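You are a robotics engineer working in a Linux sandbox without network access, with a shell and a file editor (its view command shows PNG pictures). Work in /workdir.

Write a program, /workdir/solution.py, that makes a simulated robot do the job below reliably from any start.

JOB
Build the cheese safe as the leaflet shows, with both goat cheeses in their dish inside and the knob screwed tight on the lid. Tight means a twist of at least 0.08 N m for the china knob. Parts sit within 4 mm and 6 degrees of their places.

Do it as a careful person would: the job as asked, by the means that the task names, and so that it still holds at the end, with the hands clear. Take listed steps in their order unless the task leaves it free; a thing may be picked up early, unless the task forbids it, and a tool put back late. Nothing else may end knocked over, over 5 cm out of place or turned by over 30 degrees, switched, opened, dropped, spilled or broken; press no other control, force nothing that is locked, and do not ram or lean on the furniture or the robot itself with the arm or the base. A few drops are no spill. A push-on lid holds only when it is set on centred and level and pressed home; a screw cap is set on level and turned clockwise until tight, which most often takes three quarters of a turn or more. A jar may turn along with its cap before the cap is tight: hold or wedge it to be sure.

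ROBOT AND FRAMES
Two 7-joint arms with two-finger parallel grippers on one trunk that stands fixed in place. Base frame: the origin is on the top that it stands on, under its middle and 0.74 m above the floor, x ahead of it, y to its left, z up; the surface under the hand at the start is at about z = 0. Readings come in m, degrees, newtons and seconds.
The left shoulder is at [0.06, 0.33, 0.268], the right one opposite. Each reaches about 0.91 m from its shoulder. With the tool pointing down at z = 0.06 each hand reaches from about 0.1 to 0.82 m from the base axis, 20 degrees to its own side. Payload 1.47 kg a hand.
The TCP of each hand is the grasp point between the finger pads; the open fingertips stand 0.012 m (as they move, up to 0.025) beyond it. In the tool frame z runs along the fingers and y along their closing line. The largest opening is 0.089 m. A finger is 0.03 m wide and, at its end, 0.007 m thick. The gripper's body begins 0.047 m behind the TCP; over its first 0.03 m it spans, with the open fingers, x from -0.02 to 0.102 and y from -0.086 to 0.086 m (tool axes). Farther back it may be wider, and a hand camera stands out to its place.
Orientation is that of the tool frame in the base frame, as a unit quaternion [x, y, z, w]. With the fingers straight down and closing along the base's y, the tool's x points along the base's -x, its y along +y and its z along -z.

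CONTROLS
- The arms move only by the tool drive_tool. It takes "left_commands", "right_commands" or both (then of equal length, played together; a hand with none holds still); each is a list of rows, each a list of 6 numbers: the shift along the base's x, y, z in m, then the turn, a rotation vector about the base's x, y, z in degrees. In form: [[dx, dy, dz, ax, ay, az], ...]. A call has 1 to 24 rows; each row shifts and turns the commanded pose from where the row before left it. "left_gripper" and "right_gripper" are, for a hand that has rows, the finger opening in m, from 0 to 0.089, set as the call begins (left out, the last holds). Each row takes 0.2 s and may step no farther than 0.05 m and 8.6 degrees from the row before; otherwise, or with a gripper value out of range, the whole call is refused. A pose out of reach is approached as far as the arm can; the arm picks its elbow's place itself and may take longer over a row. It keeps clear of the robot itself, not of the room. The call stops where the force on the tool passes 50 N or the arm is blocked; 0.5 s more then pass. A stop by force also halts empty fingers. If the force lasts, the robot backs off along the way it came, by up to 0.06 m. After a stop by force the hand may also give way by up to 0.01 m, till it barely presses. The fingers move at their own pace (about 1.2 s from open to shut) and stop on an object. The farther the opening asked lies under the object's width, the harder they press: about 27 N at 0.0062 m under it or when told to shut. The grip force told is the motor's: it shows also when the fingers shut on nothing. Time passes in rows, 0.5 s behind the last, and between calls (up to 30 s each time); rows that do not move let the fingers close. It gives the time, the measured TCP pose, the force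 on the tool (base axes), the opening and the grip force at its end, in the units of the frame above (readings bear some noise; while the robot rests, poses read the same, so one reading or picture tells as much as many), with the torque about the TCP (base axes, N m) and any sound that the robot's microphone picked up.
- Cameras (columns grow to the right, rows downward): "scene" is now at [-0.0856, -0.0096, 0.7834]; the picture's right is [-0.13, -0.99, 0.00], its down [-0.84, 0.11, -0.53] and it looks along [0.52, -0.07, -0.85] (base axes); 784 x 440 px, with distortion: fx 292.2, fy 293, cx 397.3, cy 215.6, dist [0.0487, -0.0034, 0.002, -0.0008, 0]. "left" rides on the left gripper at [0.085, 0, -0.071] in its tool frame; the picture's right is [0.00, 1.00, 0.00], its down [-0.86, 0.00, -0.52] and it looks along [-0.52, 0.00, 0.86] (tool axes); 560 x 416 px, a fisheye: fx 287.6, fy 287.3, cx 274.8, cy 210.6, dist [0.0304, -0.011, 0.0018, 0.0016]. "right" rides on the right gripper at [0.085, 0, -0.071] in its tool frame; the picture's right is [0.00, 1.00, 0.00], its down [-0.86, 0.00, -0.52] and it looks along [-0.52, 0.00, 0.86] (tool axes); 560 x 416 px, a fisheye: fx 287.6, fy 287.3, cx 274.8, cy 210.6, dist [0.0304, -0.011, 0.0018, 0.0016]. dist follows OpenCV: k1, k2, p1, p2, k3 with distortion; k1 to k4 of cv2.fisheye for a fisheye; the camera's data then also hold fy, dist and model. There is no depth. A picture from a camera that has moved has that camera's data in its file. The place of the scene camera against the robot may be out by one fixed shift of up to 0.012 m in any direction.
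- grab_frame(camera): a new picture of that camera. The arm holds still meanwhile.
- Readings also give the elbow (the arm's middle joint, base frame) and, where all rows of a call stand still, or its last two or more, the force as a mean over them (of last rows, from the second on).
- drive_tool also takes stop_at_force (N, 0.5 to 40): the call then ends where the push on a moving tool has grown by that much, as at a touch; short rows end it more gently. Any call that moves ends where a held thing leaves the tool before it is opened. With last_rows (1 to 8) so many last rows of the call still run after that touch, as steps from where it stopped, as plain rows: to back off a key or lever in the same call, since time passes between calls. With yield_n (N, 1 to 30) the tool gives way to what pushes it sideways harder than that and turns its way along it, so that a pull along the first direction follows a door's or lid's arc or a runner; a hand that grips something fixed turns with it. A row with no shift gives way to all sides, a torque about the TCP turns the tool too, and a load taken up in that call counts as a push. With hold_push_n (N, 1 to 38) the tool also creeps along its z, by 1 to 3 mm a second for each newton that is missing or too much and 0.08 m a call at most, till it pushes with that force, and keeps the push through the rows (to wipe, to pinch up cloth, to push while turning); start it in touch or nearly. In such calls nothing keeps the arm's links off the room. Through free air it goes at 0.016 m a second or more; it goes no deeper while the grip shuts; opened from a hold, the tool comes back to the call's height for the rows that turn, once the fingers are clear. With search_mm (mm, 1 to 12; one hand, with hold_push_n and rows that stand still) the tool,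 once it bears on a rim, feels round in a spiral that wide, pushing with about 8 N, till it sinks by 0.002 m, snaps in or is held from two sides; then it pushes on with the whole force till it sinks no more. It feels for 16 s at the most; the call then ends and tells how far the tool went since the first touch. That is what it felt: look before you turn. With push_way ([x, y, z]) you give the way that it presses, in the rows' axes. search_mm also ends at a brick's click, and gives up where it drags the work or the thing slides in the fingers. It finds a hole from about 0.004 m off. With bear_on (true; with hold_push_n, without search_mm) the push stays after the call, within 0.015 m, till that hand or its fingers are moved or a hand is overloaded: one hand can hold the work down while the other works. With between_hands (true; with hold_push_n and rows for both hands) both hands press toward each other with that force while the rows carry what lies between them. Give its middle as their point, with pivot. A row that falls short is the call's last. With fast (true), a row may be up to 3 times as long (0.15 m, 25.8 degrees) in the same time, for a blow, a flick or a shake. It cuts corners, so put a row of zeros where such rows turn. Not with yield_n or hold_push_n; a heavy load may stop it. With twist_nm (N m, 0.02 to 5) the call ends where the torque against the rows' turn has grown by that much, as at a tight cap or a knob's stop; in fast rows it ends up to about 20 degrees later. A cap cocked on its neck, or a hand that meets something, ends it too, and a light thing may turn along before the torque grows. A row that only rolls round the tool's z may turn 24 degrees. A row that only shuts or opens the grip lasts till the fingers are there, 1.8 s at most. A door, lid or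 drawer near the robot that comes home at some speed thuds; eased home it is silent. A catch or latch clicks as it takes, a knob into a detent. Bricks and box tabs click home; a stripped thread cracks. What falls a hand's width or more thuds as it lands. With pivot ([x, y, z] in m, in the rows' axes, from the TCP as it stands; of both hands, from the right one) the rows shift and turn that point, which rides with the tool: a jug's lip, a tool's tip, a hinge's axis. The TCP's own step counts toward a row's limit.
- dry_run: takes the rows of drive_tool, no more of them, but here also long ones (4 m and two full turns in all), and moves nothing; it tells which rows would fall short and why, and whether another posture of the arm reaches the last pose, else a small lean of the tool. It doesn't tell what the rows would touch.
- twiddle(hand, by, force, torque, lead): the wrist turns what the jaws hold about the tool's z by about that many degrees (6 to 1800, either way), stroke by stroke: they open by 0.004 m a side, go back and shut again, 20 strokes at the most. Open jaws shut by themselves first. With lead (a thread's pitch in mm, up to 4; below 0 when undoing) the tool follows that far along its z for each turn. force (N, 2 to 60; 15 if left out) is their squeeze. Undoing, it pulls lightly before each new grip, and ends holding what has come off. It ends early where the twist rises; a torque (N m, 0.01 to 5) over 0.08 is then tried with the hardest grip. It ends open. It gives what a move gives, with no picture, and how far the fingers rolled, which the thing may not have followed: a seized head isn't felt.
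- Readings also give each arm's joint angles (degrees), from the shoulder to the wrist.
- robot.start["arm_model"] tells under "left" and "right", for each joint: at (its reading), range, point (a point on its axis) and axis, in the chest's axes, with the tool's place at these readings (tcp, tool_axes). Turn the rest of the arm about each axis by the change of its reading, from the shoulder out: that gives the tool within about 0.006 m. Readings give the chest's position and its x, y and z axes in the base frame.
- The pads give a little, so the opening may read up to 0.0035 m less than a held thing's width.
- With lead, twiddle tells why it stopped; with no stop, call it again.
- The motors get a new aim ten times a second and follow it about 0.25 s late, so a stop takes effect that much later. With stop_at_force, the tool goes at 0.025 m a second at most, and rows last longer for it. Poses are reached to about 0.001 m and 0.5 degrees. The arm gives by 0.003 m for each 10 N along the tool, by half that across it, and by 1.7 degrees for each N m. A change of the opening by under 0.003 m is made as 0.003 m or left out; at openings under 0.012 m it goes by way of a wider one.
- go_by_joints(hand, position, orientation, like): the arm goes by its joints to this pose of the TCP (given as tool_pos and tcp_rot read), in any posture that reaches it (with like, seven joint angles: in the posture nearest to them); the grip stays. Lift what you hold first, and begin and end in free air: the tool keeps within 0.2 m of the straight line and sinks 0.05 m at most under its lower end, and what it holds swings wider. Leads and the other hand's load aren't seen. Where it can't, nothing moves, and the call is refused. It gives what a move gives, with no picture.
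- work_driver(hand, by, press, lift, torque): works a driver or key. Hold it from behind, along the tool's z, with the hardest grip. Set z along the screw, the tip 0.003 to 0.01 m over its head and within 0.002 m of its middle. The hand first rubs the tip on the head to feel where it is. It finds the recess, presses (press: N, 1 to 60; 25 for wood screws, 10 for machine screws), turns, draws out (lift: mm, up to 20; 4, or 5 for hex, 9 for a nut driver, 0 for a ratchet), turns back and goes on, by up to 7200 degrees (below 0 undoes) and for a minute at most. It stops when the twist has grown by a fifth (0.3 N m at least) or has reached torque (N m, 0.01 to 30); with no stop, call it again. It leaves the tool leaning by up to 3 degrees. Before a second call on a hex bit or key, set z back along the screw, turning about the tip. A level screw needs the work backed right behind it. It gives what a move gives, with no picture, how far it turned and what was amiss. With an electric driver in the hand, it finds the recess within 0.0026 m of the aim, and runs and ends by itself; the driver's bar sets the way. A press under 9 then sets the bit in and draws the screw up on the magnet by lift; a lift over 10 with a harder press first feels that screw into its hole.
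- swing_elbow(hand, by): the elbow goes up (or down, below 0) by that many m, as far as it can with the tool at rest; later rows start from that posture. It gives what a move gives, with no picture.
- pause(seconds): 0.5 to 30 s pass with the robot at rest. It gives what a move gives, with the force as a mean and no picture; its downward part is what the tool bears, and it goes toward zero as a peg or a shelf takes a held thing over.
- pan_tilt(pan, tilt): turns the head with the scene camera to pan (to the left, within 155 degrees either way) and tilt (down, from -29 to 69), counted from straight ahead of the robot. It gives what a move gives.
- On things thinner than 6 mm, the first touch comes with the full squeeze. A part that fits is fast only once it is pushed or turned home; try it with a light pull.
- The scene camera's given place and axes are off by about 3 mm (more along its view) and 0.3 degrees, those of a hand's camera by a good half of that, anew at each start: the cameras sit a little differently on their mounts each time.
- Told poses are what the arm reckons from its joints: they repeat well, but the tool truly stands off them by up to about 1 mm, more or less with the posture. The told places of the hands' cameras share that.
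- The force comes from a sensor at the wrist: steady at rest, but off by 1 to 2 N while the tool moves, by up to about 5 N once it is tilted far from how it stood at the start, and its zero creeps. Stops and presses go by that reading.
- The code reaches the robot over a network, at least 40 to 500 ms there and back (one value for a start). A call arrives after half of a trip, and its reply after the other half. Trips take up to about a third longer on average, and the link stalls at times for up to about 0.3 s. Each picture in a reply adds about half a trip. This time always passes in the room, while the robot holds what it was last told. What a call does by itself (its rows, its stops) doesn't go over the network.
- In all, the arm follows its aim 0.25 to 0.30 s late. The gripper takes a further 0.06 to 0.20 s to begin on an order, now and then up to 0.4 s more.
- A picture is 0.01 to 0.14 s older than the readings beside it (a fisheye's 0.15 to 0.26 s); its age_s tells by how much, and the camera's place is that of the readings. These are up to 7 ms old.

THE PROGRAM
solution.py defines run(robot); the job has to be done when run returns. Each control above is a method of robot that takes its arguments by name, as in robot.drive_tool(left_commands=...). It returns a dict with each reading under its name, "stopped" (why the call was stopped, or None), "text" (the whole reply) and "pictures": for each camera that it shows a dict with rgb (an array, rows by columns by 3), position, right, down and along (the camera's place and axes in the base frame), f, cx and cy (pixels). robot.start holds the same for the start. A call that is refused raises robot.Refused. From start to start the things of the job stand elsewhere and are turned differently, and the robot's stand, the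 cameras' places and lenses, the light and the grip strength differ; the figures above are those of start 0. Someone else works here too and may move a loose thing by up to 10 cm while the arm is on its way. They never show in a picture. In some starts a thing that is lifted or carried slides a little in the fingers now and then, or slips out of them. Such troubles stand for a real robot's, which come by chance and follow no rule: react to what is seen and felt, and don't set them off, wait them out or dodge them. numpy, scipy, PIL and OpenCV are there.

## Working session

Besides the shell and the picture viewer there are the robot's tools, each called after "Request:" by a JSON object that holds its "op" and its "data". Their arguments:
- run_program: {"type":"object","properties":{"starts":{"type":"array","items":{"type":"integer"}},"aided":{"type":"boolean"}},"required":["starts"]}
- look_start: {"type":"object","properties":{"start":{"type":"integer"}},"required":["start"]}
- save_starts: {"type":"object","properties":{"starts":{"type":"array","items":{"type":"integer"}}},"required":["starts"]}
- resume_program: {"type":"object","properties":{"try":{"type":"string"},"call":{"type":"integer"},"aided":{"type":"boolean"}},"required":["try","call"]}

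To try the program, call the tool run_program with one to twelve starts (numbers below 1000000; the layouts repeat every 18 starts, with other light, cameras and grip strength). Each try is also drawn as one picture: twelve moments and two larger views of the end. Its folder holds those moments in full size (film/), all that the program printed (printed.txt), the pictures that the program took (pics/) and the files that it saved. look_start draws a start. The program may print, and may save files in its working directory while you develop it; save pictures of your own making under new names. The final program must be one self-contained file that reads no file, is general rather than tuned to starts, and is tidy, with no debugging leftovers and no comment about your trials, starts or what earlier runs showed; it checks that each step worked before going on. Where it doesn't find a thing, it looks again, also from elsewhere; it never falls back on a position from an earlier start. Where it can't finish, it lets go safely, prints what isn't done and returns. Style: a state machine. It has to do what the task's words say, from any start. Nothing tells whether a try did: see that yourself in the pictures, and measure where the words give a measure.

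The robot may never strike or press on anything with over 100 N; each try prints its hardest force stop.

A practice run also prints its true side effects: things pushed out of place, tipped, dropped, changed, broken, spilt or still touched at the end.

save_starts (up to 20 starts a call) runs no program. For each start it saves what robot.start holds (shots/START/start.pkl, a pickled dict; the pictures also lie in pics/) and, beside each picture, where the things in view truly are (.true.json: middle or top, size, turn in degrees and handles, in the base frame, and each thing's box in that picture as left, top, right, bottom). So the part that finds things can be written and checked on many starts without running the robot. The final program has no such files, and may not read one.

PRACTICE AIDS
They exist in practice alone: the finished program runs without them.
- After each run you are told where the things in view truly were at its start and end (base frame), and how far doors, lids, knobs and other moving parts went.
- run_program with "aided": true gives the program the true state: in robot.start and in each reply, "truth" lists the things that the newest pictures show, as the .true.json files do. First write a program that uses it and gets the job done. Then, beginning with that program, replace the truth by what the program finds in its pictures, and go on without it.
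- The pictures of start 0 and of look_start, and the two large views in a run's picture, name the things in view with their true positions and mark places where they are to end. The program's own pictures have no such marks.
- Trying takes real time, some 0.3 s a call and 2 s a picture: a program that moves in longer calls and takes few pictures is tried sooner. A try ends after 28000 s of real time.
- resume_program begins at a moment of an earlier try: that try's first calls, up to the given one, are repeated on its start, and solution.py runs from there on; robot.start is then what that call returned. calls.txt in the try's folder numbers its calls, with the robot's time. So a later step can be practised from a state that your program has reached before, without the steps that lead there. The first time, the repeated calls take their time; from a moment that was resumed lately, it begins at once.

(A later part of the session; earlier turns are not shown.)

View /workdir/tmp/v.png

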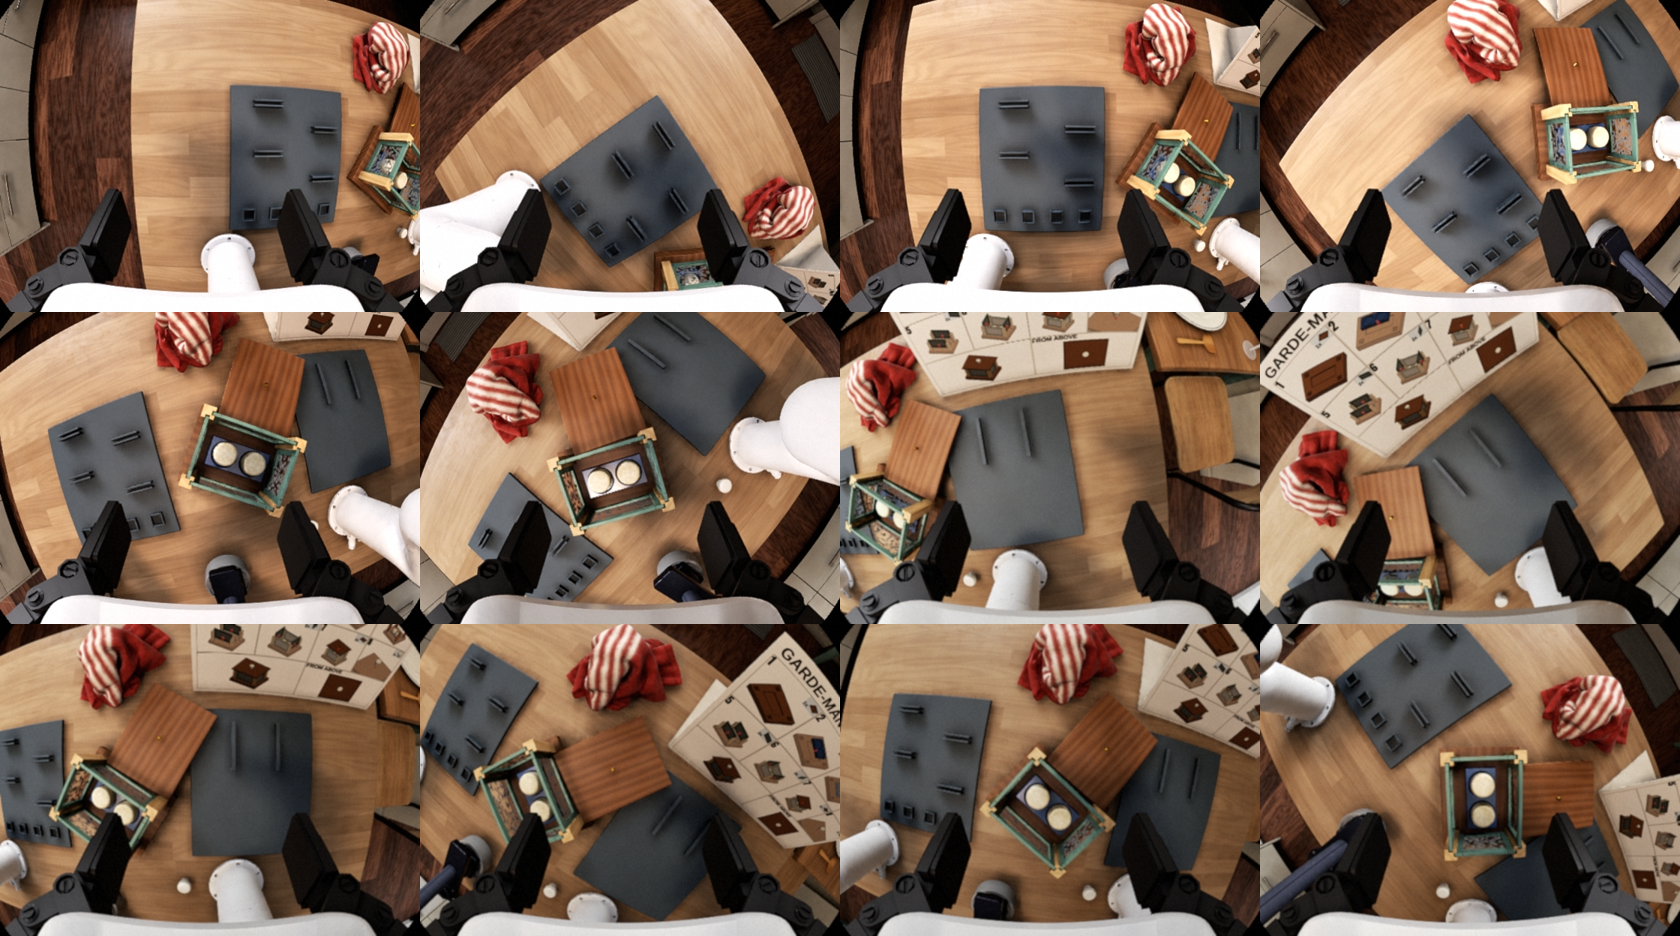

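```bash
cd /workdir; wc -l dev/src/*.py; cat dev/src/f_arm.py
```

```text
   144 dev/src/a_geom.py
   174 dev/src/b_shapes.py
   324 dev/src/c_vision.py
   223 dev/src/d_world.py
   142 dev/src/e_search.py
   130 dev/src/f_arm.py
   185 dev/src/g_plan.py
   180 dev/src/gz_fallen.py
   542 dev/src/h_machine.py
  2044 total
# ---------------------------------------------------------------- an arm

def camera_pose(data):
    axes = np.array([data["right"], data["down"], data["along"]]).T
    return frame(data["position"], Rotation.from_matrix(axes).as_matrix())


class Arm:
    """One arm: where it is told to be (aim), where it is (pose), and what it feels and sees."""

    STILL = np.zeros(6)

    def __init__(self, robot, side):
        self.robot, self.side, self.shoulder = robot, side, SHOULDERS[side]
        self.outward = np.sign(self.shoulder[1])
        self.call(robot.pause, seconds=0.5)
        self.aim, self.parked, self.calibrated, self.beyond = self.pose, False, False, []
        data = robot.grab_frame(camera=side)["pictures"][side]
        self.told_mount = self.mount = inverse(self.pose) @ camera_pose(data)

    def call(self, control, **arguments):
        try:
            reply = control(**arguments)
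        except self.robot.Refused as refusal:
            raise Trouble(f"a move was refused ({refusal})") from refusal
        rotation = Rotation.from_quat(reply[f"{self.side}_tcp_rot"]).as_matrix()
        self.pose = frame(reply[f"{self.side}_tool_pos"], rotation)
        self.lift = reply[f"{self.side}_force"][2]
        self.width, self.squeeze = reply[f"{self.side}_grip_width"], reply[f"{self.side}_grasp_force"]
        return reply

    def look(self):
        data = self.robot.grab_frame(camera=self.side)["pictures"][self.side]
        self.pose = camera_pose(data) @ inverse(self.told_mount)
        return Picture(data, self.pose, self.mount, self.width)

    def drive(self, rows, opening=None, guard=None):
        """Plays rows. With a guard (N) it may end at a touch, and tells whether it did."""
        options = {} if guard is None else {"stop_at_force": guard}
        if opening is not None:
            options[f"{self.side}_gripper"] = float(opening * MM)
        self.parked = False
        for first in range(0, len(rows), 24):
            batch = np.array(rows[first:first + 24])
            reply = self.call(self.robot.drive_tool, **{f"{self.side}_commands": batch.tolist()}, **options)
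            if reply["stopped"]:
                self.aim = self.pose
                if "left the tool" in reply["stopped"]:
                    raise Slipped(reply["stopped"])
                if guard is None:
                    raise Trouble(reply["stopped"])
                return True
            for row in batch:
                self.aim = moved(self.aim, row)
            if not near(self.pose, self.aim, *((2, 1.5) if "out of reach" in reply["text"] else (12, 6))):
                self.beyond.append(self.aim)
                self.aim = self.pose
                raise OutOfReach(f"the {self.side} hand did not get where it was sent")
        return False

    def follow(self, poses, step=30, rest=3, **options):
        """Goes through the poses in steps of so many mm, and comes to rest."""
        rows = []
        for start, end in zip([self.aim, *poses], poses):
            distance, angle = apart(start, end)
            count = int(np.ceil(max(distance / (step * MM), angle / 8.4) - 1e-3))
            rows += [difference(start, end) / max(count, 1)] * count
        return self.drive(rows + [self.STILL] * rest, **options)

    def steer(self, pose, **options):
        """Goes to a pose in free air and makes up for what it misses it by; tells whether it touched something."""
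        for _ in range(3):
            if self.follow([pose], **options):
                return True
            self.aim = moved(self.aim, 0.7 * difference(self.aim, self.pose))
            if near(self.pose, pose, 1, 0.5):
                break
        return False

    def grip(self, opening):
        for _ in range(2):
            with suppress(Slipped):
                return self.drive([self.STILL] * 2, opening)

    def feel(self, distance, limit):
        """Goes down so many mm, one at a time, till the tool is borne up by that force."""
        for _ in range(round(distance)):
            if self.lift > limit:
                break
            self.drive([np.array([0, 0, -MM, 0, 0, 0]), self.STILL])

    def reaches(self, poses):
        rows = [difference(start, end).tolist() for start, end in zip([self.aim, *poses], poses)]
        try:
            return "fall short" not in self.robot.dry_run(**{f"{self.side}_commands": rows})["text"]
        except self.robot.Refused:
            return False

    def unwind(self, pose):
        """Goes by its joints to a pose in free air, into its plain posture."""
        self.call(self.robot.go_by_joints, hand=self.side, position=pose[:3, 3].tolist(),
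                  orientation=Rotation.from_matrix(pose[:3, :3]).as_quat().tolist(),
                  like=[float(-self.outward * self.polar(pose)[1]), 0, 0, 100, 0, 80, 0])
        self.aim = pose

    def prepare(self, pose):
        """Makes sure that it can go on to a pose nearby, if need be in another posture."""
        if not self.reaches([pose]):
            self.unwind(self.aim)
            if not self.reaches([pose]):
                self.beyond.append(pose)
                raise OutOfReach(f"the {self.side} hand cannot reach its goal")

    def twiddle(self, **arguments):
        reply = self.call(self.robot.twiddle, hand=self.side, **arguments)
        self.aim = self.pose
        return reply

    def polar(self, pose):
        """A tool pose as radius and bearing from the shoulder, height, yaw from that bearing, and lean."""
        x, y = pose[:2, 3] - self.shoulder
        bearing = np.degrees(np.arctan2(y, x))
        lean = unit(np.cross(pose[:3, 2], UP)) * (180 - tilt(pose))
        yaw = heading(turn(*-lean) @ pose @ DOWN)
        return np.r_[np.hypot(x, y), bearing, pose[2, 3], (yaw - bearing) % 360, apply(turn(z=-yaw), lean)[:2]]

    def unpolar(self, radius, bearing, height, yaw=180, *lean):
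        return shift(*self.shoulder, height) @ turn(z=bearing) @ shift(radius) @ turn(z=yaw) @ turn(*lean) @ DOWN
```

```bash
cd /workdir; cat dev/src/g_plan.py
```

```text
# ---------------------------------------------------------------- planning

CLEARANCE = 30 * MM
HOLDERS = [box((300, 0, 0), (2000, 2000, 50))]      # holders and clips stand about this high


@dataclass
class Job:
    """What a hand is to do with one thing."""
    thing: Thing
    pose: np.ndarray        # the thing's pose; of those that look the same, the one that goes with the grip
    way: list               # the tool's poses from where it comes to the thing till it shuts on it
    grip: np.ndarray        # the tool's pose in the thing's frame once it holds it
    opening: float          # how many mm the fingers are open on the way to it and from it
    penalty: float          # how much poorer this hold is than the best
    deed: Enum = None       # the state that does the work, if the thing is not to be gripped
    leeway: float = 2       # how many mm wider than it is the thing may lie between the pads
    arm: Arm = None
    goal: np.ndarray = None
    place: int = None       # None where the thing is only set down
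    depth: float = 0        # how many mm it sinks in at the goal
    rounds: int = 0         # how often it has failed to go in
    origin: np.ndarray = None       # where the thing was taken from, as long as it may be put back there

    def tools(self):
        """The way, following the thing as it was last seen."""
        return [self.thing.pose @ inverse(self.pose) @ tool for tool in self.way]

    def boxes(self):
        """The hand with its load, in the tool's frame."""
        return hand_boxes(self.opening * MM) + placed(inverse(self.grip), self.thing.kind.shape.boxes)


def first_of(plans):
    return next(filter(None, plans), None)


def backed_off(tool, rise):
    """A tool's pose, raised by a way that begins square to the fingers' closing line."""
    way = unit(UP - tool[2, 1] * tool[:3, 1])
    aside = way[:2] * min(rise / max(way[2], 0.2), 45 * MM)
    return shift(*aside, rise) @ tool


def cleared(pose, boxes, obstacles):
    """The pose, raised till the boxes that ride on it are well clear of the obstacles."""
    while (lack := CLEARANCE - gap(placed(pose, boxes), obstacles)) > 0 and pose[2, 3] < 0.45:
        pose = shift(z=np.clip(lack, 5 * MM, CLEARANCE)) @ pose
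    return pose


def route(arm, start, end, boxes, obstacles):
    """Poses that lead up from the start, out from the trunk and round the shoulder, to over the end."""
    keys = [arm.polar(pose) for pose in (start, start, end, end)]
    for key, pose in ((keys[1], start), (keys[2], end)):
        key[:2] = arm.polar(shift(max(pose[0, 3], 0.29), pose[1, 3]) @ DOWN)[:2]
    line = [keys[0]]
    for first, second in zip(keys, keys[1:]):
        radius, bearing, _, yaw, *lean = second - first
        length = np.hypot(radius, np.radians(bearing) * max(first[0], second[0]))
        count = np.ceil(max(length / 0.04, (abs(bearing + yaw) + np.linalg.norm(lean)) / 13) - 1e-3)
        line += list(np.linspace(first, second, int(count) + 1)[1:])
    line = np.array(line)
    heights = [cleared(arm.unpolar(*point), boxes, obstacles + HOLDERS)[2, 3] for point in line]
    heights = maximum_filter1d(heights, 3)
    line[:, 2] = np.minimum(np.maximum.accumulate(heights), np.maximum.accumulate(heights[::-1])[::-1])
    return [arm.unpolar(*point) for point in line]


def thinned(path):
    return [path[k] for k in np.unique(np.linspace(0, len(path) - 1, 10).round().astype(int))]


def grips(thing, exact=False):
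    """The ways of gripping a thing as it is; with exact, only those that serve for putting it in."""
    kind = thing.kind
    # Each hold: penalty, mm off the middle, mm that the fingertips go beyond the pinch, mm of spare opening.
    holds = ((0, 0, kind.reach, 18), (1, 7, 4, 18), (1, -7, 4, 18), (2, 0, kind.reach, 9), (3, 0, 0, 18),
             (3, 7, 0, 18), (3, -7, 0, 18), (4, 0, 1, 8)) + ((6, 0, -3, 8),) * (kind is POST)
    for yaw, pitch, (penalty, aside, reach, spare) in product(range(0, 360, kind.ways), range(-150, 151, 15), holds):
        grip = (shift(z=kind.pinch * MM) @ turn(z=yaw) @ DOWN @ turn(y=pitch)
                @ shift(aside * MM, 0, reach * MM - fingertip(kind.width * MM)))
        for pose in kind.flips(thing.pose):
            if not exact or (max(abs(pitch), abs(aside), tilt(pose) - 5) <= kind.aslant):
                yield Job(thing, pose, [pose @ grip], grip, kind.width + spare, penalty)


def rough_grips(knob):
    """Ways of taking a lying knob from any side. It turns in the fingers, so they only serve to shift it."""
    for yaw, pitch, reach in product(range(0, 360, 15), range(-60, 61, 15), (8, 3)):
        tool = frame(knob.middle()) @ turn(z=yaw) @ DOWN @ turn(y=pitch) @ shift(z=reach * MM - fingertip(30 * MM))
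        yield Job(knob, knob.pose, [tool], inverse(knob.pose) @ tool, 52, 6 - reach / 4, leeway=9)


def strain(arm, tool):
    """How awkward a tool pose is for an arm; infinite if it is plainly out of reach."""
    if tool[2, 2] > -np.cos(np.radians(62)):
        return np.inf
    wrist, other = (np.hypot(*tool[:2, 3] - 0.27 * tool[:2, 2] - arm.shoulder * (1, side)) for side in (1, -1))
    if not 0.19 < wrist < 0.72 or other < 0.175 or any(near(tool, pose, 15, 10) for pose in arm.beyond):
        return np.inf
    yaw = abs(arm.polar(tool)[3] - 180)
    cramp = 50 * max(0.24 - wrist, 0) + 30 * max(wrist - 0.6, 0) + 60 * max(0.23 - other, 0)
    return (180 - tilt(tool)) / 12 + (yaw / 130) ** 2 + 2 * wrist + cramp if yaw <= 168 else np.inf


def has_room(world, job, tools, pose):
    """Whether the hand, open or shut, is free in these poses, with the job's thing in that one."""
    kind, opening = job.thing.kind, job.opening * MM
    others = world.obstacles(job.thing) + TABLE + TRUNK
    fingers = finger_hulls(opening) + finger_boxes(kind.width * MM)
    return all(gap(placed(tool, fingers), others) > 1.4 * MM
               and gap(placed(tool, body_boxes(opening)), others + placed(pose, kind.shape.boxes)) > 6 * MM
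               for tool in tools)


def can_take(world, job):
    return has_room(world, job, job.way + [backed_off(job.way[0], rise) for rise in (0.03, 0.07)], job.pose)


def can_put(world, job):
    """Whether there is room at the goal; a thing that is only set down needs some for itself."""
    room = gap(placed(job.goal, job.thing.kind.shape.boxes), world.obstacles(job.thing) + TRUNK)
    return (job.place is not None or room > 12 * MM) and has_room(world, job, [job.goal @ job.grip], job.goal)


def jobs(world, arms, holds, goals=None):
    """The holds that an arm can take, and bring to one of the goals if there are any; the easiest first."""
    order = counter()
    queue = [(hold.penalty + max(strain(arm, tool) for tool in hold.way), next(order), replace(hold, arm=arm))
             for arm, hold in product(arms, holds)]
    heapify(queue)
    while queue and queue[0][0] < np.inf:
        cost, _, job = heappop(queue)
        if not (can_take if job.goal is None else can_put)(world, job):
            continue
        if goals is None or job.goal is not None:
            yield job
            continue
        for place, goal in goals:
            if (total := cost + strain(job.arm, goal @ job.grip)) < np.inf:
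                onward = replace(job, goal=goal, place=place, depth=0 if place is None else job.thing.kind.depth)
                heappush(queue, (total, next(order), onward))


def landmark(pose):
    """A key that is the same for poses that are all but the same."""
    return tuple(np.round(np.r_[pose[:3, 3] / (2 * MM), pose[:3, :3].ravel() * 20]).astype(int))


def free_spots(world, thing, arms, keep_off):
    """For each arm the roomiest spots on the table near the thing, where it can be gripped anew."""
    others, spots = world.without(thing).obstacles() + TRUNK + keep_off, []
    ample = max(np.abs(thing.kind.shape.hull[:, :2]).max() + 15 * MM, 70 * MM)
    for x, y in product(np.arange(0.14, 0.5, 0.03), np.arange(-0.61, 0.6, 0.03)):
        room = gap([box((x / MM, y / MM, 20), (30, 30, 40))], others)
        if room > 20 * MM and np.linalg.norm(thing.middle()[:2] - (x, y)) > 0.01:
            spots.append((0.05 * apart(shift(x, y), thing.pose)[0] - min(room, ample), x, y))
    chosen = set()
    for arm in arms:
        own = [(x, y) for _, x, y in sorted(spots) if 0.27 < np.linalg.norm((x, y) - arm.shoulder) < 0.65]
        for spacing in (0.1, 0.2, 0.2):
            chosen.update(own[:1])
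            own = [spot for spot in own if np.linalg.norm(np.subtract(spot, own[0])) > spacing]
    return sorted(chosen)


def set_downs(kind, spots, rest):
    """The goals at which a thing rests like this on one of the spots."""
    rest = shift(*-Thing(kind, rest).middle()[:2], -Thing(kind, rest).heights().min()) @ rest
    spins = range(0, 360, kind.ways) if tilt(rest) > 1 else (0,)
    return [(None, shift(x, y) @ turn(z=yaw) @ rest @ turn(z=spin))
            for (x, y), yaw, spin in product(spots, range(0, 360, 30), spins)]


def blockers(world, arms, thing):
    """The loose things that bar the least barred hold on a thing; for a panel without any hold, all round it."""
    room = {other: gap(other.boxes(), thing.boxes()) for other in world.things
            if other is not thing and other.place is None and other.kind not in ON_TABLE}
    close = sorted((other for other in room if room[other] < 0.1), key=room.get)
    bars = [[other for other in close if not can_take(world.without(*set(close) - {other}), job)]
            for job in islice(jobs(world.without(*close), arms, all_holds(thing)), 60)]
    return min(filter(None, bars), key=len, default=close * (thing.kind in PANELS))
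```

```bash
cd /workdir; cat dev/src/h_machine.py
```

```text
# ---------------------------------------------------------------- the state machine

class State(Enum):
    SURVEY = auto()         # look over the table and find all things
    CHOOSE = auto()         # pick the next part, the hand and the grip
    APPROACH = auto()       # bring the open fingers round the part
    DRAG = auto()           # slide a fallen part along the table
    ERECT = auto()          # roll a fallen panel up till it stands
    GRASP = auto()          # shut the fingers and lift the part
    CARRY = auto()          # take it over its goal
    ALIGN = auto()          # see how part and goal lie to each other
    INSERT = auto()         # feel it into its place
    SCREW = auto()          # turn the knob tight
    RELEASE = auto()        # let go and see that it sits right
    RECOVER = auto()        # after trouble: get the hand free
    FINISH = auto()         # hands clear, and report


# Where each hand's camera surveys the table from: x, y and the tool's yaw.
VIEWPOINTS = {"right": ((0.32, -0.46, 170), (0.38, -0.40, 140), (0.33, -0.28, 180), (0.40, -0.20, 215),
                        (0.33, -0.08, 190), (0.26, -0.02, 235)),
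              "left": ((0.33, 0.36, 180), (0.33, 0.28, 235), (0.33, 0.17, 180), (0.40, 0.08, 140),
                       (0.28, -0.05, 165), (0.26, -0.16, 130))}


@dataclass
class Stage:
    """A stretch of the way down into a place. Heights are in mm over the goal."""
    top: float
    bottom: float
    passed: float           # under this height it is through
    force: float            # the push at which it gives up, in N
    lean: np.ndarray = field(default_factory=lambda: np.eye(4))
    hinge: float = None     # where along a panel (mm) it is already caught in a groove


def stages(world, job):
    """A panel goes in aslant, one end after the other, and is then straightened; other parts go straight."""
    kind, depth = job.thing.kind, job.depth
    if kind in PANELS and not depth:
        return [Stage(12, -20, np.inf, 5)]
    if depth < 15:
        return [Stage(depth + 3, -6, 2.5 if depth else np.inf, 1.5)]
    seat = Stage(3, -6, 6, 4)
    if depth < 50:
        return [Stage(depth + 3, depth - 7, depth - 5, 3 if kind is POST else 1.1), seat]
    end = kind.shape.hull[:, 0].max() / MM
    mouth = inverse(job.goal) @ kind.likeness(world.pose_of(job.place, depth), job.goal)
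    seen, meant = world.posts_at(job.place, depth)
    spread = (abs(seen[1] - seen[0]) - abs(meant[1] - meant[0])) / MM - 2.5 * (job.rounds % 2)
    first, second = (mouth @ shift(x * MM) @ turn(y=np.degrees(5 / end))
                     for x in (min(spread / 2 - 1.7, 0), max(1.5 - spread / 2, 0)))
    return [Stage(depth + 8, depth, depth + 1.2, 1.1, first),
            Stage(depth - 1, depth - 10, depth - 8.8, 1.1, second, end),
            Stage(depth - 20, depth - 20, depth - 17, 4), seat]


def search_offsets(job, stage):
    """Where to try, beside the aim: a spiral, or for a panel to and fro across its grooves."""
    kind = job.thing.kind
    if kind not in PANELS:
        spacing = (0.55 + 0.2 * job.rounds) * kind.play * MM
        return [turn(z=angle) @ shift(spacing * np.sqrt(count)) @ turn(z=-angle)
                for count, angle in enumerate(137.5 * np.arange(9) + 60 * job.rounds)]
    across = (-1) ** job.rounds * (0.7 + 0.15 * job.rounds) * np.array([0, 1, -1, 2, -2, 3, -3])
    if stage.hinge is None:
        return [shift(y=y * MM) for y in across]
    hinge = shift(stage.hinge * MM)
    return [hinge @ turn(z=np.degrees(y / 2 / stage.hinge)) @ inverse(hinge) for y in across]


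class Builder:
    MOST_TROUBLES, MOST_JOBS, MOST_ROUNDS, MOST_SURVEYS, MOST_DRY_RUNS = 20, 50, 4, 4, 50

    def __init__(self, robot):
        self.arms = [Arm(robot, side) for side in ("right", "left")]
        self.world, self.job = World(), None
        self.holding = self.tight = False
        self.troubles = self.jobs_begun = self.idle_surveys = 0

    def run(self):
        state = State.SURVEY
        while state is not None:
            try:
                state = getattr(self, state.name.lower())()
            except Trouble as trouble:
                print(f"{state.name}: {trouble}")
                self.troubles += 1
                state = State.RECOVER if self.troubles < self.MOST_TROUBLES + 5 else State.FINISH

    # -- states

    def survey(self):
        if not self.world.leaflet:      # a first survey that made no sense is not built on
            self.world = World()
        world, pictures, self.job = self.world, [], None
        self.idle_surveys += 1
        if self.idle_surveys > self.MOST_SURVEYS:
            return State.FINISH
        elsewhere = shift(0.015 * (self.troubles % 3), 0.02 * ((self.troubles + 1) % 3 - 1), 0.44)
        for arm in sorted(self.arms, key=lambda arm: arm.parked):
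            own = [self.view(arm, elsewhere @ shift(x, y) @ turn(z=yaw) @ DOWN @ turn(y=25) @ shift(-0.085, 0, 0.071))
                   for x, y, yaw in VIEWPOINTS[arm.side]]
            pictures += own if arm.calibrated else self.calibrate(arm, own)
        take_stock(world, pictures)
        if not world.all(BASE) or not world.leaflet:
            raise Trouble(f"the {world.missing()[0].name} is not in sight")
        for place in PLACES:
            for thing in world.all(place.kind):
                if thing.place is None:
                    world.assign(thing)
        return State.CHOOSE

    def choose(self):
        world, places = self.world, self.world.open_places()
        self.jobs_begun += 1
        if self.jobs_begun > self.MOST_JOBS or self.troubles > self.MOST_TROUBLES or (self.tight and not places):
            return State.FINISH
        if not places:
            knob = world.all(KNOB)[0]
            self.job = self.plan(list(grips(knob, exact=True)), [(knob.place, pose) for pose in KNOB.turns(knob.pose)])
        else:
            kind = PLACES[places[0]].kind
            things = [thing for thing in world.all(kind) if thing.place is None]
            if not things:
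                raise Trouble(f"a {kind.name} is not in sight")
            places = world.open_places(kind)
            goals = [(place, pose) for place in places for pose in kind.turns(world.pose_of(place))]
            in_the_way = [thing for thing in things if abs(thing.pose[2, 2]) < 0.85 or any(
                gap(thing.boxes(), Thing(kind, world.pose_of(place)).boxes()) < 0 for place in places)]
            rest = [thing for thing in things if thing not in in_the_way]
            self.job = first_of(planner(some, goals) for some in (in_the_way, rest)
                                for planner in (self.plan_for, self.plan_room))
        if self.job is None:
            raise Trouble("neither hand can get at the next part")
        self.job.thing.pose, self.idle_surveys = self.job.pose, 0
        return State.APPROACH

    def approach(self):
        job, arm, thing = self.job, self.job.arm, self.job.thing
        if thing.kind is LID:       # once it is in the hand it hides its place
            self.see_goal(self.view(arm, self.tool_at(110)))
        self.go(arm, self.over_thing(50), job.opening)
        picture = arm.look()
        self.see_attitude(picture)
        self.see_part(picture, STILL_THERE)
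        if not near(thing.pose, job.pose, 15, 15):
            return State.CHOOSE
        arm.prepare(job.tools()[0])
        for room, least in ((6, STILL_THERE), (None, GONE)):
            if arm.steer(self.over_thing(room), step=4, guard=5):
                raise Trouble(f"the hand touched something on its way to the {thing.kind.name}")
            self.see_part(arm.look(), least)
        return job.deed or State.GRASP

    def drag(self):
        job, arm = self.job, self.job.arm
        free, lowest, jams = arm.lift, 3 * MM + fingertip(job.opening * MM), 0
        press = 1.6 if job.thing.kind is CHEESE else 3
        self.world.forget(job.thing)
        for tool in job.way:
            with suppress(Slipped):
                height = arm.aim[2, 3] + MM * (arm.lift > free + 2.3 * press)
                jams += arm.follow([shift(z=height - tool[2, 3]) @ tool], step=6, rest=2, guard=2.7 * press)
                arm.feel((arm.aim[2, 3] - lowest) / MM, free + press)
                if jams > 1 or arm.lift < free + press / 2:
                    break
        self.withdraw(arm)
        return State.SURVEY

    def erect(self):
        arm, (first, *_, last) = self.job.arm, self.job.way
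        axes = np.array([unit((first - last)[:3, 3] * (1, 1, 0)), UP])
        away, height = axes @ (first - last)[:3, 3] * (1, -1)
        self.world.forget(self.job.thing)
        if not arm.follow([shift(*(height - away - 15 * MM) * axes[0]) @ arm.aim], step=2, guard=1.5):
            raise Trouble("the panel does not come up against its wall")
        # Only a fingertip that is all but on the table keeps its hold on the edge.
        arm.follow([shift(*2 * MM * axes[0]) @ arm.aim])
        arm.feel(6, arm.lift + 1.5)
        arm.follow([shift(z=MM) @ arm.aim])
        arm.follow([shift(*-4 * MM * axes[0]) @ arm.aim])
        low = arm.pose[2, 3]
        for angle in range(10, 91, 10):
            if angle <= 50:
                slope = np.degrees(np.arcsin((arm.pose[2, 3] - low) / height))
                hinge = frame(arm.pose[:3, 3] - roll(height, slope) @ axes, first[:3, :3])
            way = [shift(*roll(height - 2.5 * MM, slope) @ axes) @ hinge for slope in (angle - 5, angle)]
            if arm.follow(way, rest=2, guard=12):
                break
        self.withdraw(arm)
        return State.SURVEY

    def grasp(self):
        job, arm, kind = self.job, self.job.arm, self.job.thing.kind
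        way = job.tools()
        if arm.follow(way[:1], step=4, rest=2, guard=6):
            raise Trouble(f"the hand touched something at the {kind.name}")
        job.thing.pose = way[-1] @ inverse(job.grip)
        arm.grip(kind.closing)
        if way[1:]:
            arm.follow(way[1:], step=4)
        for extra in (0.6, 1.2):
            if kind is CHEESE and arm.squeeze < 2.5:
                arm.grip(job.opening)
                arm.grip(kind.closing - extra)
        if not self.holds():
            raise Trouble(f"the fingers did not shut on the {kind.name}")
        if job.thing.place is not None:
            return State.SCREW
        self.holding, job.origin = True, job.thing.pose
        self.world.note_holder(job.thing)
        arm.follow([cleared(arm.aim, job.boxes(), self.world.obstacles(job.thing) + HOLDERS)], step=10)
        self.see_load(arm.look())
        return State.CARRY

    def carry(self):
        job, arm = self.job, self.job.arm
        self.travel(arm, self.tool_at(job.depth + 25), job.boxes(), self.world.obstacles(job.thing), step=25)
        self.see_load(arm.look())
        arm.prepare(self.tool_at(0))
        return State.ALIGN

    def align(self):
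        job, arm = self.job, self.job.arm
        aside = shift(y=25 * MM * (job.depth > 50))     # a panel right over its place hides the far post
        if arm.steer(self.tool_at(job.depth + 20, aside), step=4, guard=4):
            raise Trouble(f"the {job.thing.kind.name} touched something on its way")
        picture = arm.look()
        self.see_load(picture)
        self.see_goal(picture)
        return State.INSERT

    def insert(self):
        job, arm, kind = self.job, self.job.arm, self.job.thing.kind
        free, found, way = arm.lift, np.eye(4), stages(self.world, job)
        arm.follow([self.tool_at(job.depth + 15, way[0].lean)], step=8, rest=0)
        for stage in way:
            if (found := self.peck(stage, found, free)) is None:
                break
        else:
            if kind is not KNOB or job.place is None:
                return State.RELEASE
            if self.height() > -5:      # any lower, it has gone down beside the stud
                return State.SCREW
        arm.follow([shift(z=(job.depth + 20 - self.height()) * MM) @ arm.aim], step=10)
        job.rounds += 1
        if job.rounds >= self.MOST_ROUNDS:
            raise Trouble(f"the {kind.name} does not go into its place")
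        return State.ALIGN

    def screw(self):
        job, arm, world, self.holding = self.job, self.job.arm, self.world, False
        lid, top = world.supports(job.place)[0], self.tool_at(0)[2, 3]
        for turns in range(2, 14, 2):
            self.tight = "twist" in (arm.twiddle(by=720, force=15, torque=0.14, lead=1)["stopped"] or "")
            world.move(lid, shift(*(arm.pose - lid.pose)[:2, 3]) @ lid.pose)
            if self.tight:
                break
            # The lid has some play and follows the fingers, so they lead it over the middle of the base.
            spot = arm.pose[:2, 3] + np.clip((world.all(BASE)[0].pose - arm.pose)[:2, 3], -2 * MM, 2 * MM)
            arm.steer(shift(*spot, top - min(turns * MM, THREAD)) @ turn(z=heading(arm.pose @ DOWN)) @ DOWN)
        job.goal = world.pose_of(job.place)
        return State.RELEASE

    def release(self):
        job, arm, thing = self.job, self.job.arm, self.job.thing
        # A panel that stands free is easily upset; fingers that stay close to it steady it.
        arm.grip(thing.kind.width + 7 if thing.kind in PANELS and not job.depth else job.opening)
        self.holding, thing.pose, thing.place = False, job.goal, job.place
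        self.withdraw(arm)
        picture = arm.look()
        self.see_goal(picture)
        if thing.kind is KNOB and job.place is not None:
            self.see_knob_home(picture)
        elif self.see(thing, picture, STILL_THERE):
            if thing.kind is POST:
                thing.pose = with_grooves(thing.pose, [picture], self.world.blinds(thing))
            self.world.assign(thing)
        else:
            thing.place = None
            raise Trouble(f"the {thing.kind.name} is not seen where it was put")
        if thing.place != job.place:
            raise Trouble(f"the {thing.kind.name} does not sit in its place")
        print(f"The {thing.kind.name} is {'set down' if job.place is None else 'in place'}.")
        return State.CHOOSE

    def recover(self):
        job = self.job
        if self.holding and self.holds() and job.origin is not None:
            upright = tilt(job.origin) < 1 and job.origin[2, 3] > 5 * MM
            job.depth = upright * (11 if job.thing.kind is POST else 20 if job.thing.kind in PANELS else 0)
            job.goal, job.origin, job.place, job.rounds = job.origin, None, None, 0
            return State.CARRY
        if self.holding:
            self.let_go()
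        elif job and len(job.way) > 1:
            job.arm.beyond.append(job.way[0])
        if job and not job.arm.parked:
            job.arm.grip(max(job.opening, job.arm.width / MM))
            self.withdraw(job.arm)
        return State.SURVEY if self.troubles <= self.MOST_TROUBLES else State.FINISH

    def finish(self):
        for arm in self.arms:
            try:
                if self.holding and arm is self.job.arm:
                    self.let_go()
                self.park(arm)
            except Trouble as trouble:
                print(f"FINISH: {trouble}")
        undone = [PLACES[place].kind.name + " not in place" for place in self.world.open_places()]
        undone += [] if self.tight else ["knob not screwed tight"]
        print("Not done: " + ", ".join(undone) if undone else "The cheese safe is built.")

    # -- choosing

    def plan(self, holds, goals=None):
        """The easiest job that an arm can do, tried out without moving."""
        world, arms = self.world, list(self.arms)
        while easiest := first_of(jobs(world, arms, holds, goals)):
            arm, beyond = easiest.arm, set()
            arms.remove(arm)
            self.use(arm)
            for job in jobs(world, [arm], holds, goals):
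                pick, put = job.way[0], job.goal @ job.grip if goals else job.way[-1]
                if len(beyond) > self.MOST_DRY_RUNS:
                    break
                if beyond & {landmark(pick), landmark(put)}:
                    continue
                there = route(arm, arm.aim, backed_off(pick, 0.05), hand_boxes(job.opening * MM), world.obstacles())
                onward = route(arm, job.way[-1], put, job.boxes(), world.obstacles(job.thing)) if goals else job.way
                if not arm.reaches(thinned(there) + [pick]):
                    beyond.add(landmark(pick))
                elif not arm.reaches(thinned(there) + [pick] + thinned(onward) + [put]):
                    beyond.add(landmark(put))
                else:
                    return job
        return None

    def plan_regrip(self, thing, keep_off=()):
        """A job that stands a thing up where it can be gripped better, or lays it where that can be done next."""
        spots, holds = free_spots(self.world, thing, self.arms, list(keep_off)), all_holds(thing)
        upright, sideways = (set_downs(thing.kind, spots, rest) for rest in (STANDING, turn(y=90)))
        if (job := self.plan(holds, upright)) or len(thing.kind.rests) == 1:
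            return job
        if thing.kind is KNOB and abs(thing.pose[2, 2]) < 0.5:
            holds += rough_grips(thing)
        for _ in range(12):
            job = self.plan(holds, sideways)
            laid = job and all_holds(replace(thing, pose=job.goal))
            if not job or any(jobs(self.world.without(thing), self.arms, laid, upright)):
                return job
            sideways = [goal for goal in sideways if not np.allclose(goal[1][:, 2:], job.goal[:, 2:], atol=1e-3)]
        return None

    def plan_for(self, things, goals):
        """A job that takes one of the things to a goal, or else one that brings that nearer."""
        offers = (holds for thing in things if thing.kind in PANELS for holds in rescues(self.world, self.arms, thing))
        return (self.plan([hold for thing in things for hold in grips(thing, exact=True)], goals)
                or first_of(map(self.plan_regrip, things)) or first_of(map(self.plan, offers)))

    def plan_room(self, things, goals):
        """A job that takes a loose thing out of the way to one of these, or else drags one of them clear."""
        clearings = (self.plan_for([other], goals) if other.kind is thing.kind
                     else self.plan_regrip(other, thing.boxes(60 * MM))
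                     for thing in things for other in blockers(self.world, self.arms, thing))
        return first_of(clearings) or self.plan([hold for thing in things for hold in tows(self.world, thing)])

    # -- looking

    def calibrate(self, arm, pictures):
        """Works out how the camera truly sits on the hand; gives the pictures anew, corrected for that."""
        arm.mount = mount_by_fingers(pictures)
        pictures = [picture.remounted(arm.mount) for picture in pictures]
        base = find_base(pictures)
        if base is not None:
            radius, bearing = arm.polar(base @ DOWN)[:2]
            close = [self.view(arm, arm.unpolar(radius, bearing, 0.2, yaw)) for yaw in (180, 290, 70)]
            arm.mount, arm.calibrated = mount_by_base(base, pictures + close), True
        return [picture.remounted(arm.mount) for picture in pictures]

    def see(self, thing, picture, least):
        """Measures a thing close up; False if it is in view but agrees with the picture by less than least."""
        wide, others = (8, 5, 3, 2, 1.5), self.world.without(thing)
        trials = [(0, (3, 2, 1.5), 0), (0, wide, 0.03)]
        if thing.kind in PANELS and thing.place is None:
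            trials += [(along, wide, 0.08) for along in (-10, -5, 5, 10)]
        fits = [(*measure(others, replace(thing, pose=thing.pose @ shift(along * MM)), [picture], (3, 3, 0.3),
                          reaches=reaches), handicap) for along, reaches, handicap in trials]
        pose, score, _ = max(fits, key=lambda entry: (entry[1] or 0) - entry[2])
        if score is not None and score >= STILL_THERE:
            self.world.move(thing, pose)
        return score is None or score >= least

    def see_attitude(self, picture):
        """From close by a part may turn out to lie in another way than it seemed to from afar."""
        thing = self.job.thing
        trial = replace(thing)
        if thing.place is None and not (thing.kind.period and self.see(thing, picture, SEEN)):
            if settle(self.world.without(thing), trial, [picture]) >= PLAINLY_SEEN:
                thing.pose = thing.kind.likeness(trial.pose, thing.pose)

    def see_part(self, picture, least):
        """Measures the part that is to be taken; if it is not there, it has to be sought anew."""
        thing = self.job.thing
        if not self.see(thing, picture, least):
            self.world.forget(thing)
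            raise Trouble(f"the {thing.kind.name} is not where it was")

    def see_knob_home(self, picture):
        """Checks that the knob has gone down its thread; a twist alone could be a knob that is askew."""
        knob = self.job.thing
        top, knob.pose = self.job.goal, shift(z=-THREAD / 2) @ self.job.goal
        knob.pose = measure(self.world, knob, [picture], (0.2, 0.2, 4), reaches=(8, 5, 3, 2, 1.5))[0]
        self.tight &= top[2, 3] - knob.pose[2, 3] > THREAD / 2
        if not self.tight:
            knob.place = None
            raise Trouble("the knob is not screwed home")

    def see_goal(self, picture):
        """Measures the things that make up the goal, and moves the goal along with them."""
        job, world = self.job, self.world
        if job.place is None:
            return
        before, supports = world.pose_of(job.place), world.supports(job.place)
        for things in (supports, world.all(BASE) + supports):
            if all([self.see(thing, picture, GONE) for thing in things][-len(supports):]):
                job.goal = world.pose_of(job.place) @ inverse(before) @ job.goal
                return
        raise Trouble(f"a {supports[0].kind.name} is not where it was")

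    def see_load(self, picture):
        """Measures how the part sits in the fingers; it may have slid or turned in them."""
        job, kind, shape = self.job, self.job.thing.kind, self.job.thing.kind.shape
        if not self.holds():
            raise Trouble(f"the {kind.name} is no longer in the fingers")
        if kind in PANELS and not job.depth:    # it settles in the fingers as it is set down
            return
        known = picture.tool @ inverse(job.grip)
        if kind in PANELS:
            pose = fit_edge_on(shape, known, picture)
            if near(pose, known, 2.5, 1.2):
                pose = moved(known, difference(known, pose) / 2)
            pose = fit(shape, pose, [picture], (0, 0.5, 0, 0.2, 0, 0.2), about=picture.tool, reaches=(4, 2.5, 1.5))
        else:
            pose = fit_held(shape, known, picture, 3 if kind is LID else 0.2)
        job.thing.pose, job.grip = pose, inverse(pose) @ picture.tool

    def holds(self):
        arm = self.job.arm
        return arm.squeeze > 1.5 and -4 < arm.width / MM - self.job.thing.kind.width < self.job.leeway

    def over_thing(self, room):
        """The tool's pose with the fingertips so many mm over the part; for None, round it."""
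        job = self.job
        tool = job.tools()[0]
        tips = corners(placed(tool, finger_boxes(job.thing.kind.width * MM)))[:, 2].min()
        return tool if room is None else backed_off(tool, max(job.thing.heights().max() + room * MM - tips, 0))

    def tool_at(self, height, offset=np.eye(4)):
        """The tool's pose with the load so many mm over its goal."""
        return shift(z=height * MM) @ self.job.goal @ offset @ self.job.grip

    def height(self):
        """How many mm the load is over its goal."""
        job = self.job
        return ((job.arm.pose @ inverse(job.grip))[2, 3] - job.goal[2, 3]) / MM

    # -- moves that several states use

    def peck(self, stage, start, free):
        """Tries spots round a start till the load gets through a stage, and gives that spot."""
        arm, top = self.job.arm, stage.top
        for offset in search_offsets(self.job, stage):
            spot = start @ offset
            if arm.steer(self.tool_at(top, spot @ stage.lean), step=3, rest=2, guard=max(4, 2 * stage.force)):
                return spot if self.height() < stage.passed else None
            arm.feel(self.height() - stage.bottom, min(arm.lift, free + 0.7) + stage.force)
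            if self.height() < stage.passed:
                return spot
            top = self.height() + 2.5
            arm.follow([shift(z=3 * MM) @ arm.aim], rest=0)
        return None

    def let_go(self):
        """Lowers what the hand still holds till it rests on something; where it then lies has to be seen."""
        job, self.holding = self.job, False
        self.world.forget(job.thing)
        if self.holds():
            job.arm.follow([shift(z=-0.2) @ job.arm.aim], step=3, guard=4)
            job.arm.grip(job.opening)

    def withdraw(self, arm):
        """Lifts the empty hand clear; where it cannot go straight up, it goes aslant."""
        rise = cleared(arm.aim, hand_boxes(arm.width), self.world.obstacles())[2, 3] - arm.aim[2, 3] + 20 * MM
        ways = [shift(x * rise, y * rise) @ backed_off(arm.aim, rise)
                for x, y in ((0, 0), (0.4, 0), (0.2, 0.4), (0.2, -0.4))]
        way = next((way for way in ways if arm.reaches([way])), ways[0])
        for _ in range(2):
            with suppress(Slipped):
                return arm.follow([way], step=10)

    def use(self, arm):
        """Gets the other arm out of this one's way."""
        for other in self.arms:
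            if other is not arm:
                self.park(other)

    def travel(self, arm, end, boxes, obstacles, **options):
        """Goes over all obstacles to above a pose; an arm that is in its own way first unwinds, high up."""
        for _ in range(2):
            path = route(arm, arm.aim, end, boxes, obstacles)
            with suppress(OutOfReach):
                if arm.reaches(thinned(path)):
                    return arm.follow(path, **options)
            easy = np.clip(arm.polar(arm.aim), (0.33, -180, 0.33, 30, -90, -90), (0.45, 180, 1, 330, 90, 90))
            arm.unwind(arm.unpolar(*easy))
        return arm.follow(route(arm, arm.aim, end, boxes, obstacles), **options)

    def go(self, arm, end, opening):
        """Takes the empty hand over all obstacles to a pose in free air."""
        self.travel(arm, end, hand_boxes(max(arm.width, opening * MM)), self.world.obstacles(), opening=opening, rest=0)
        arm.follow([end], opening=opening)

    def park(self, arm):
        if not arm.parked:
            if 0.25 < arm.aim[2, 3] < 0.34:
                arm.follow([shift(z=0.34 - arm.aim[2, 3]) @ arm.aim], rest=0)
            self.go(arm, arm.unpolar(0.42, 68 * arm.outward, 0.35), WIDE_OPEN)
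            with suppress(Trouble):
                arm.unwind(arm.aim)
            arm.parked = True

    def view(self, arm, pose):
        self.use(arm)
        self.go(arm, pose, WIDE_OPEN)
        return arm.look()


def run(robot):
    Builder(robot).run()
```

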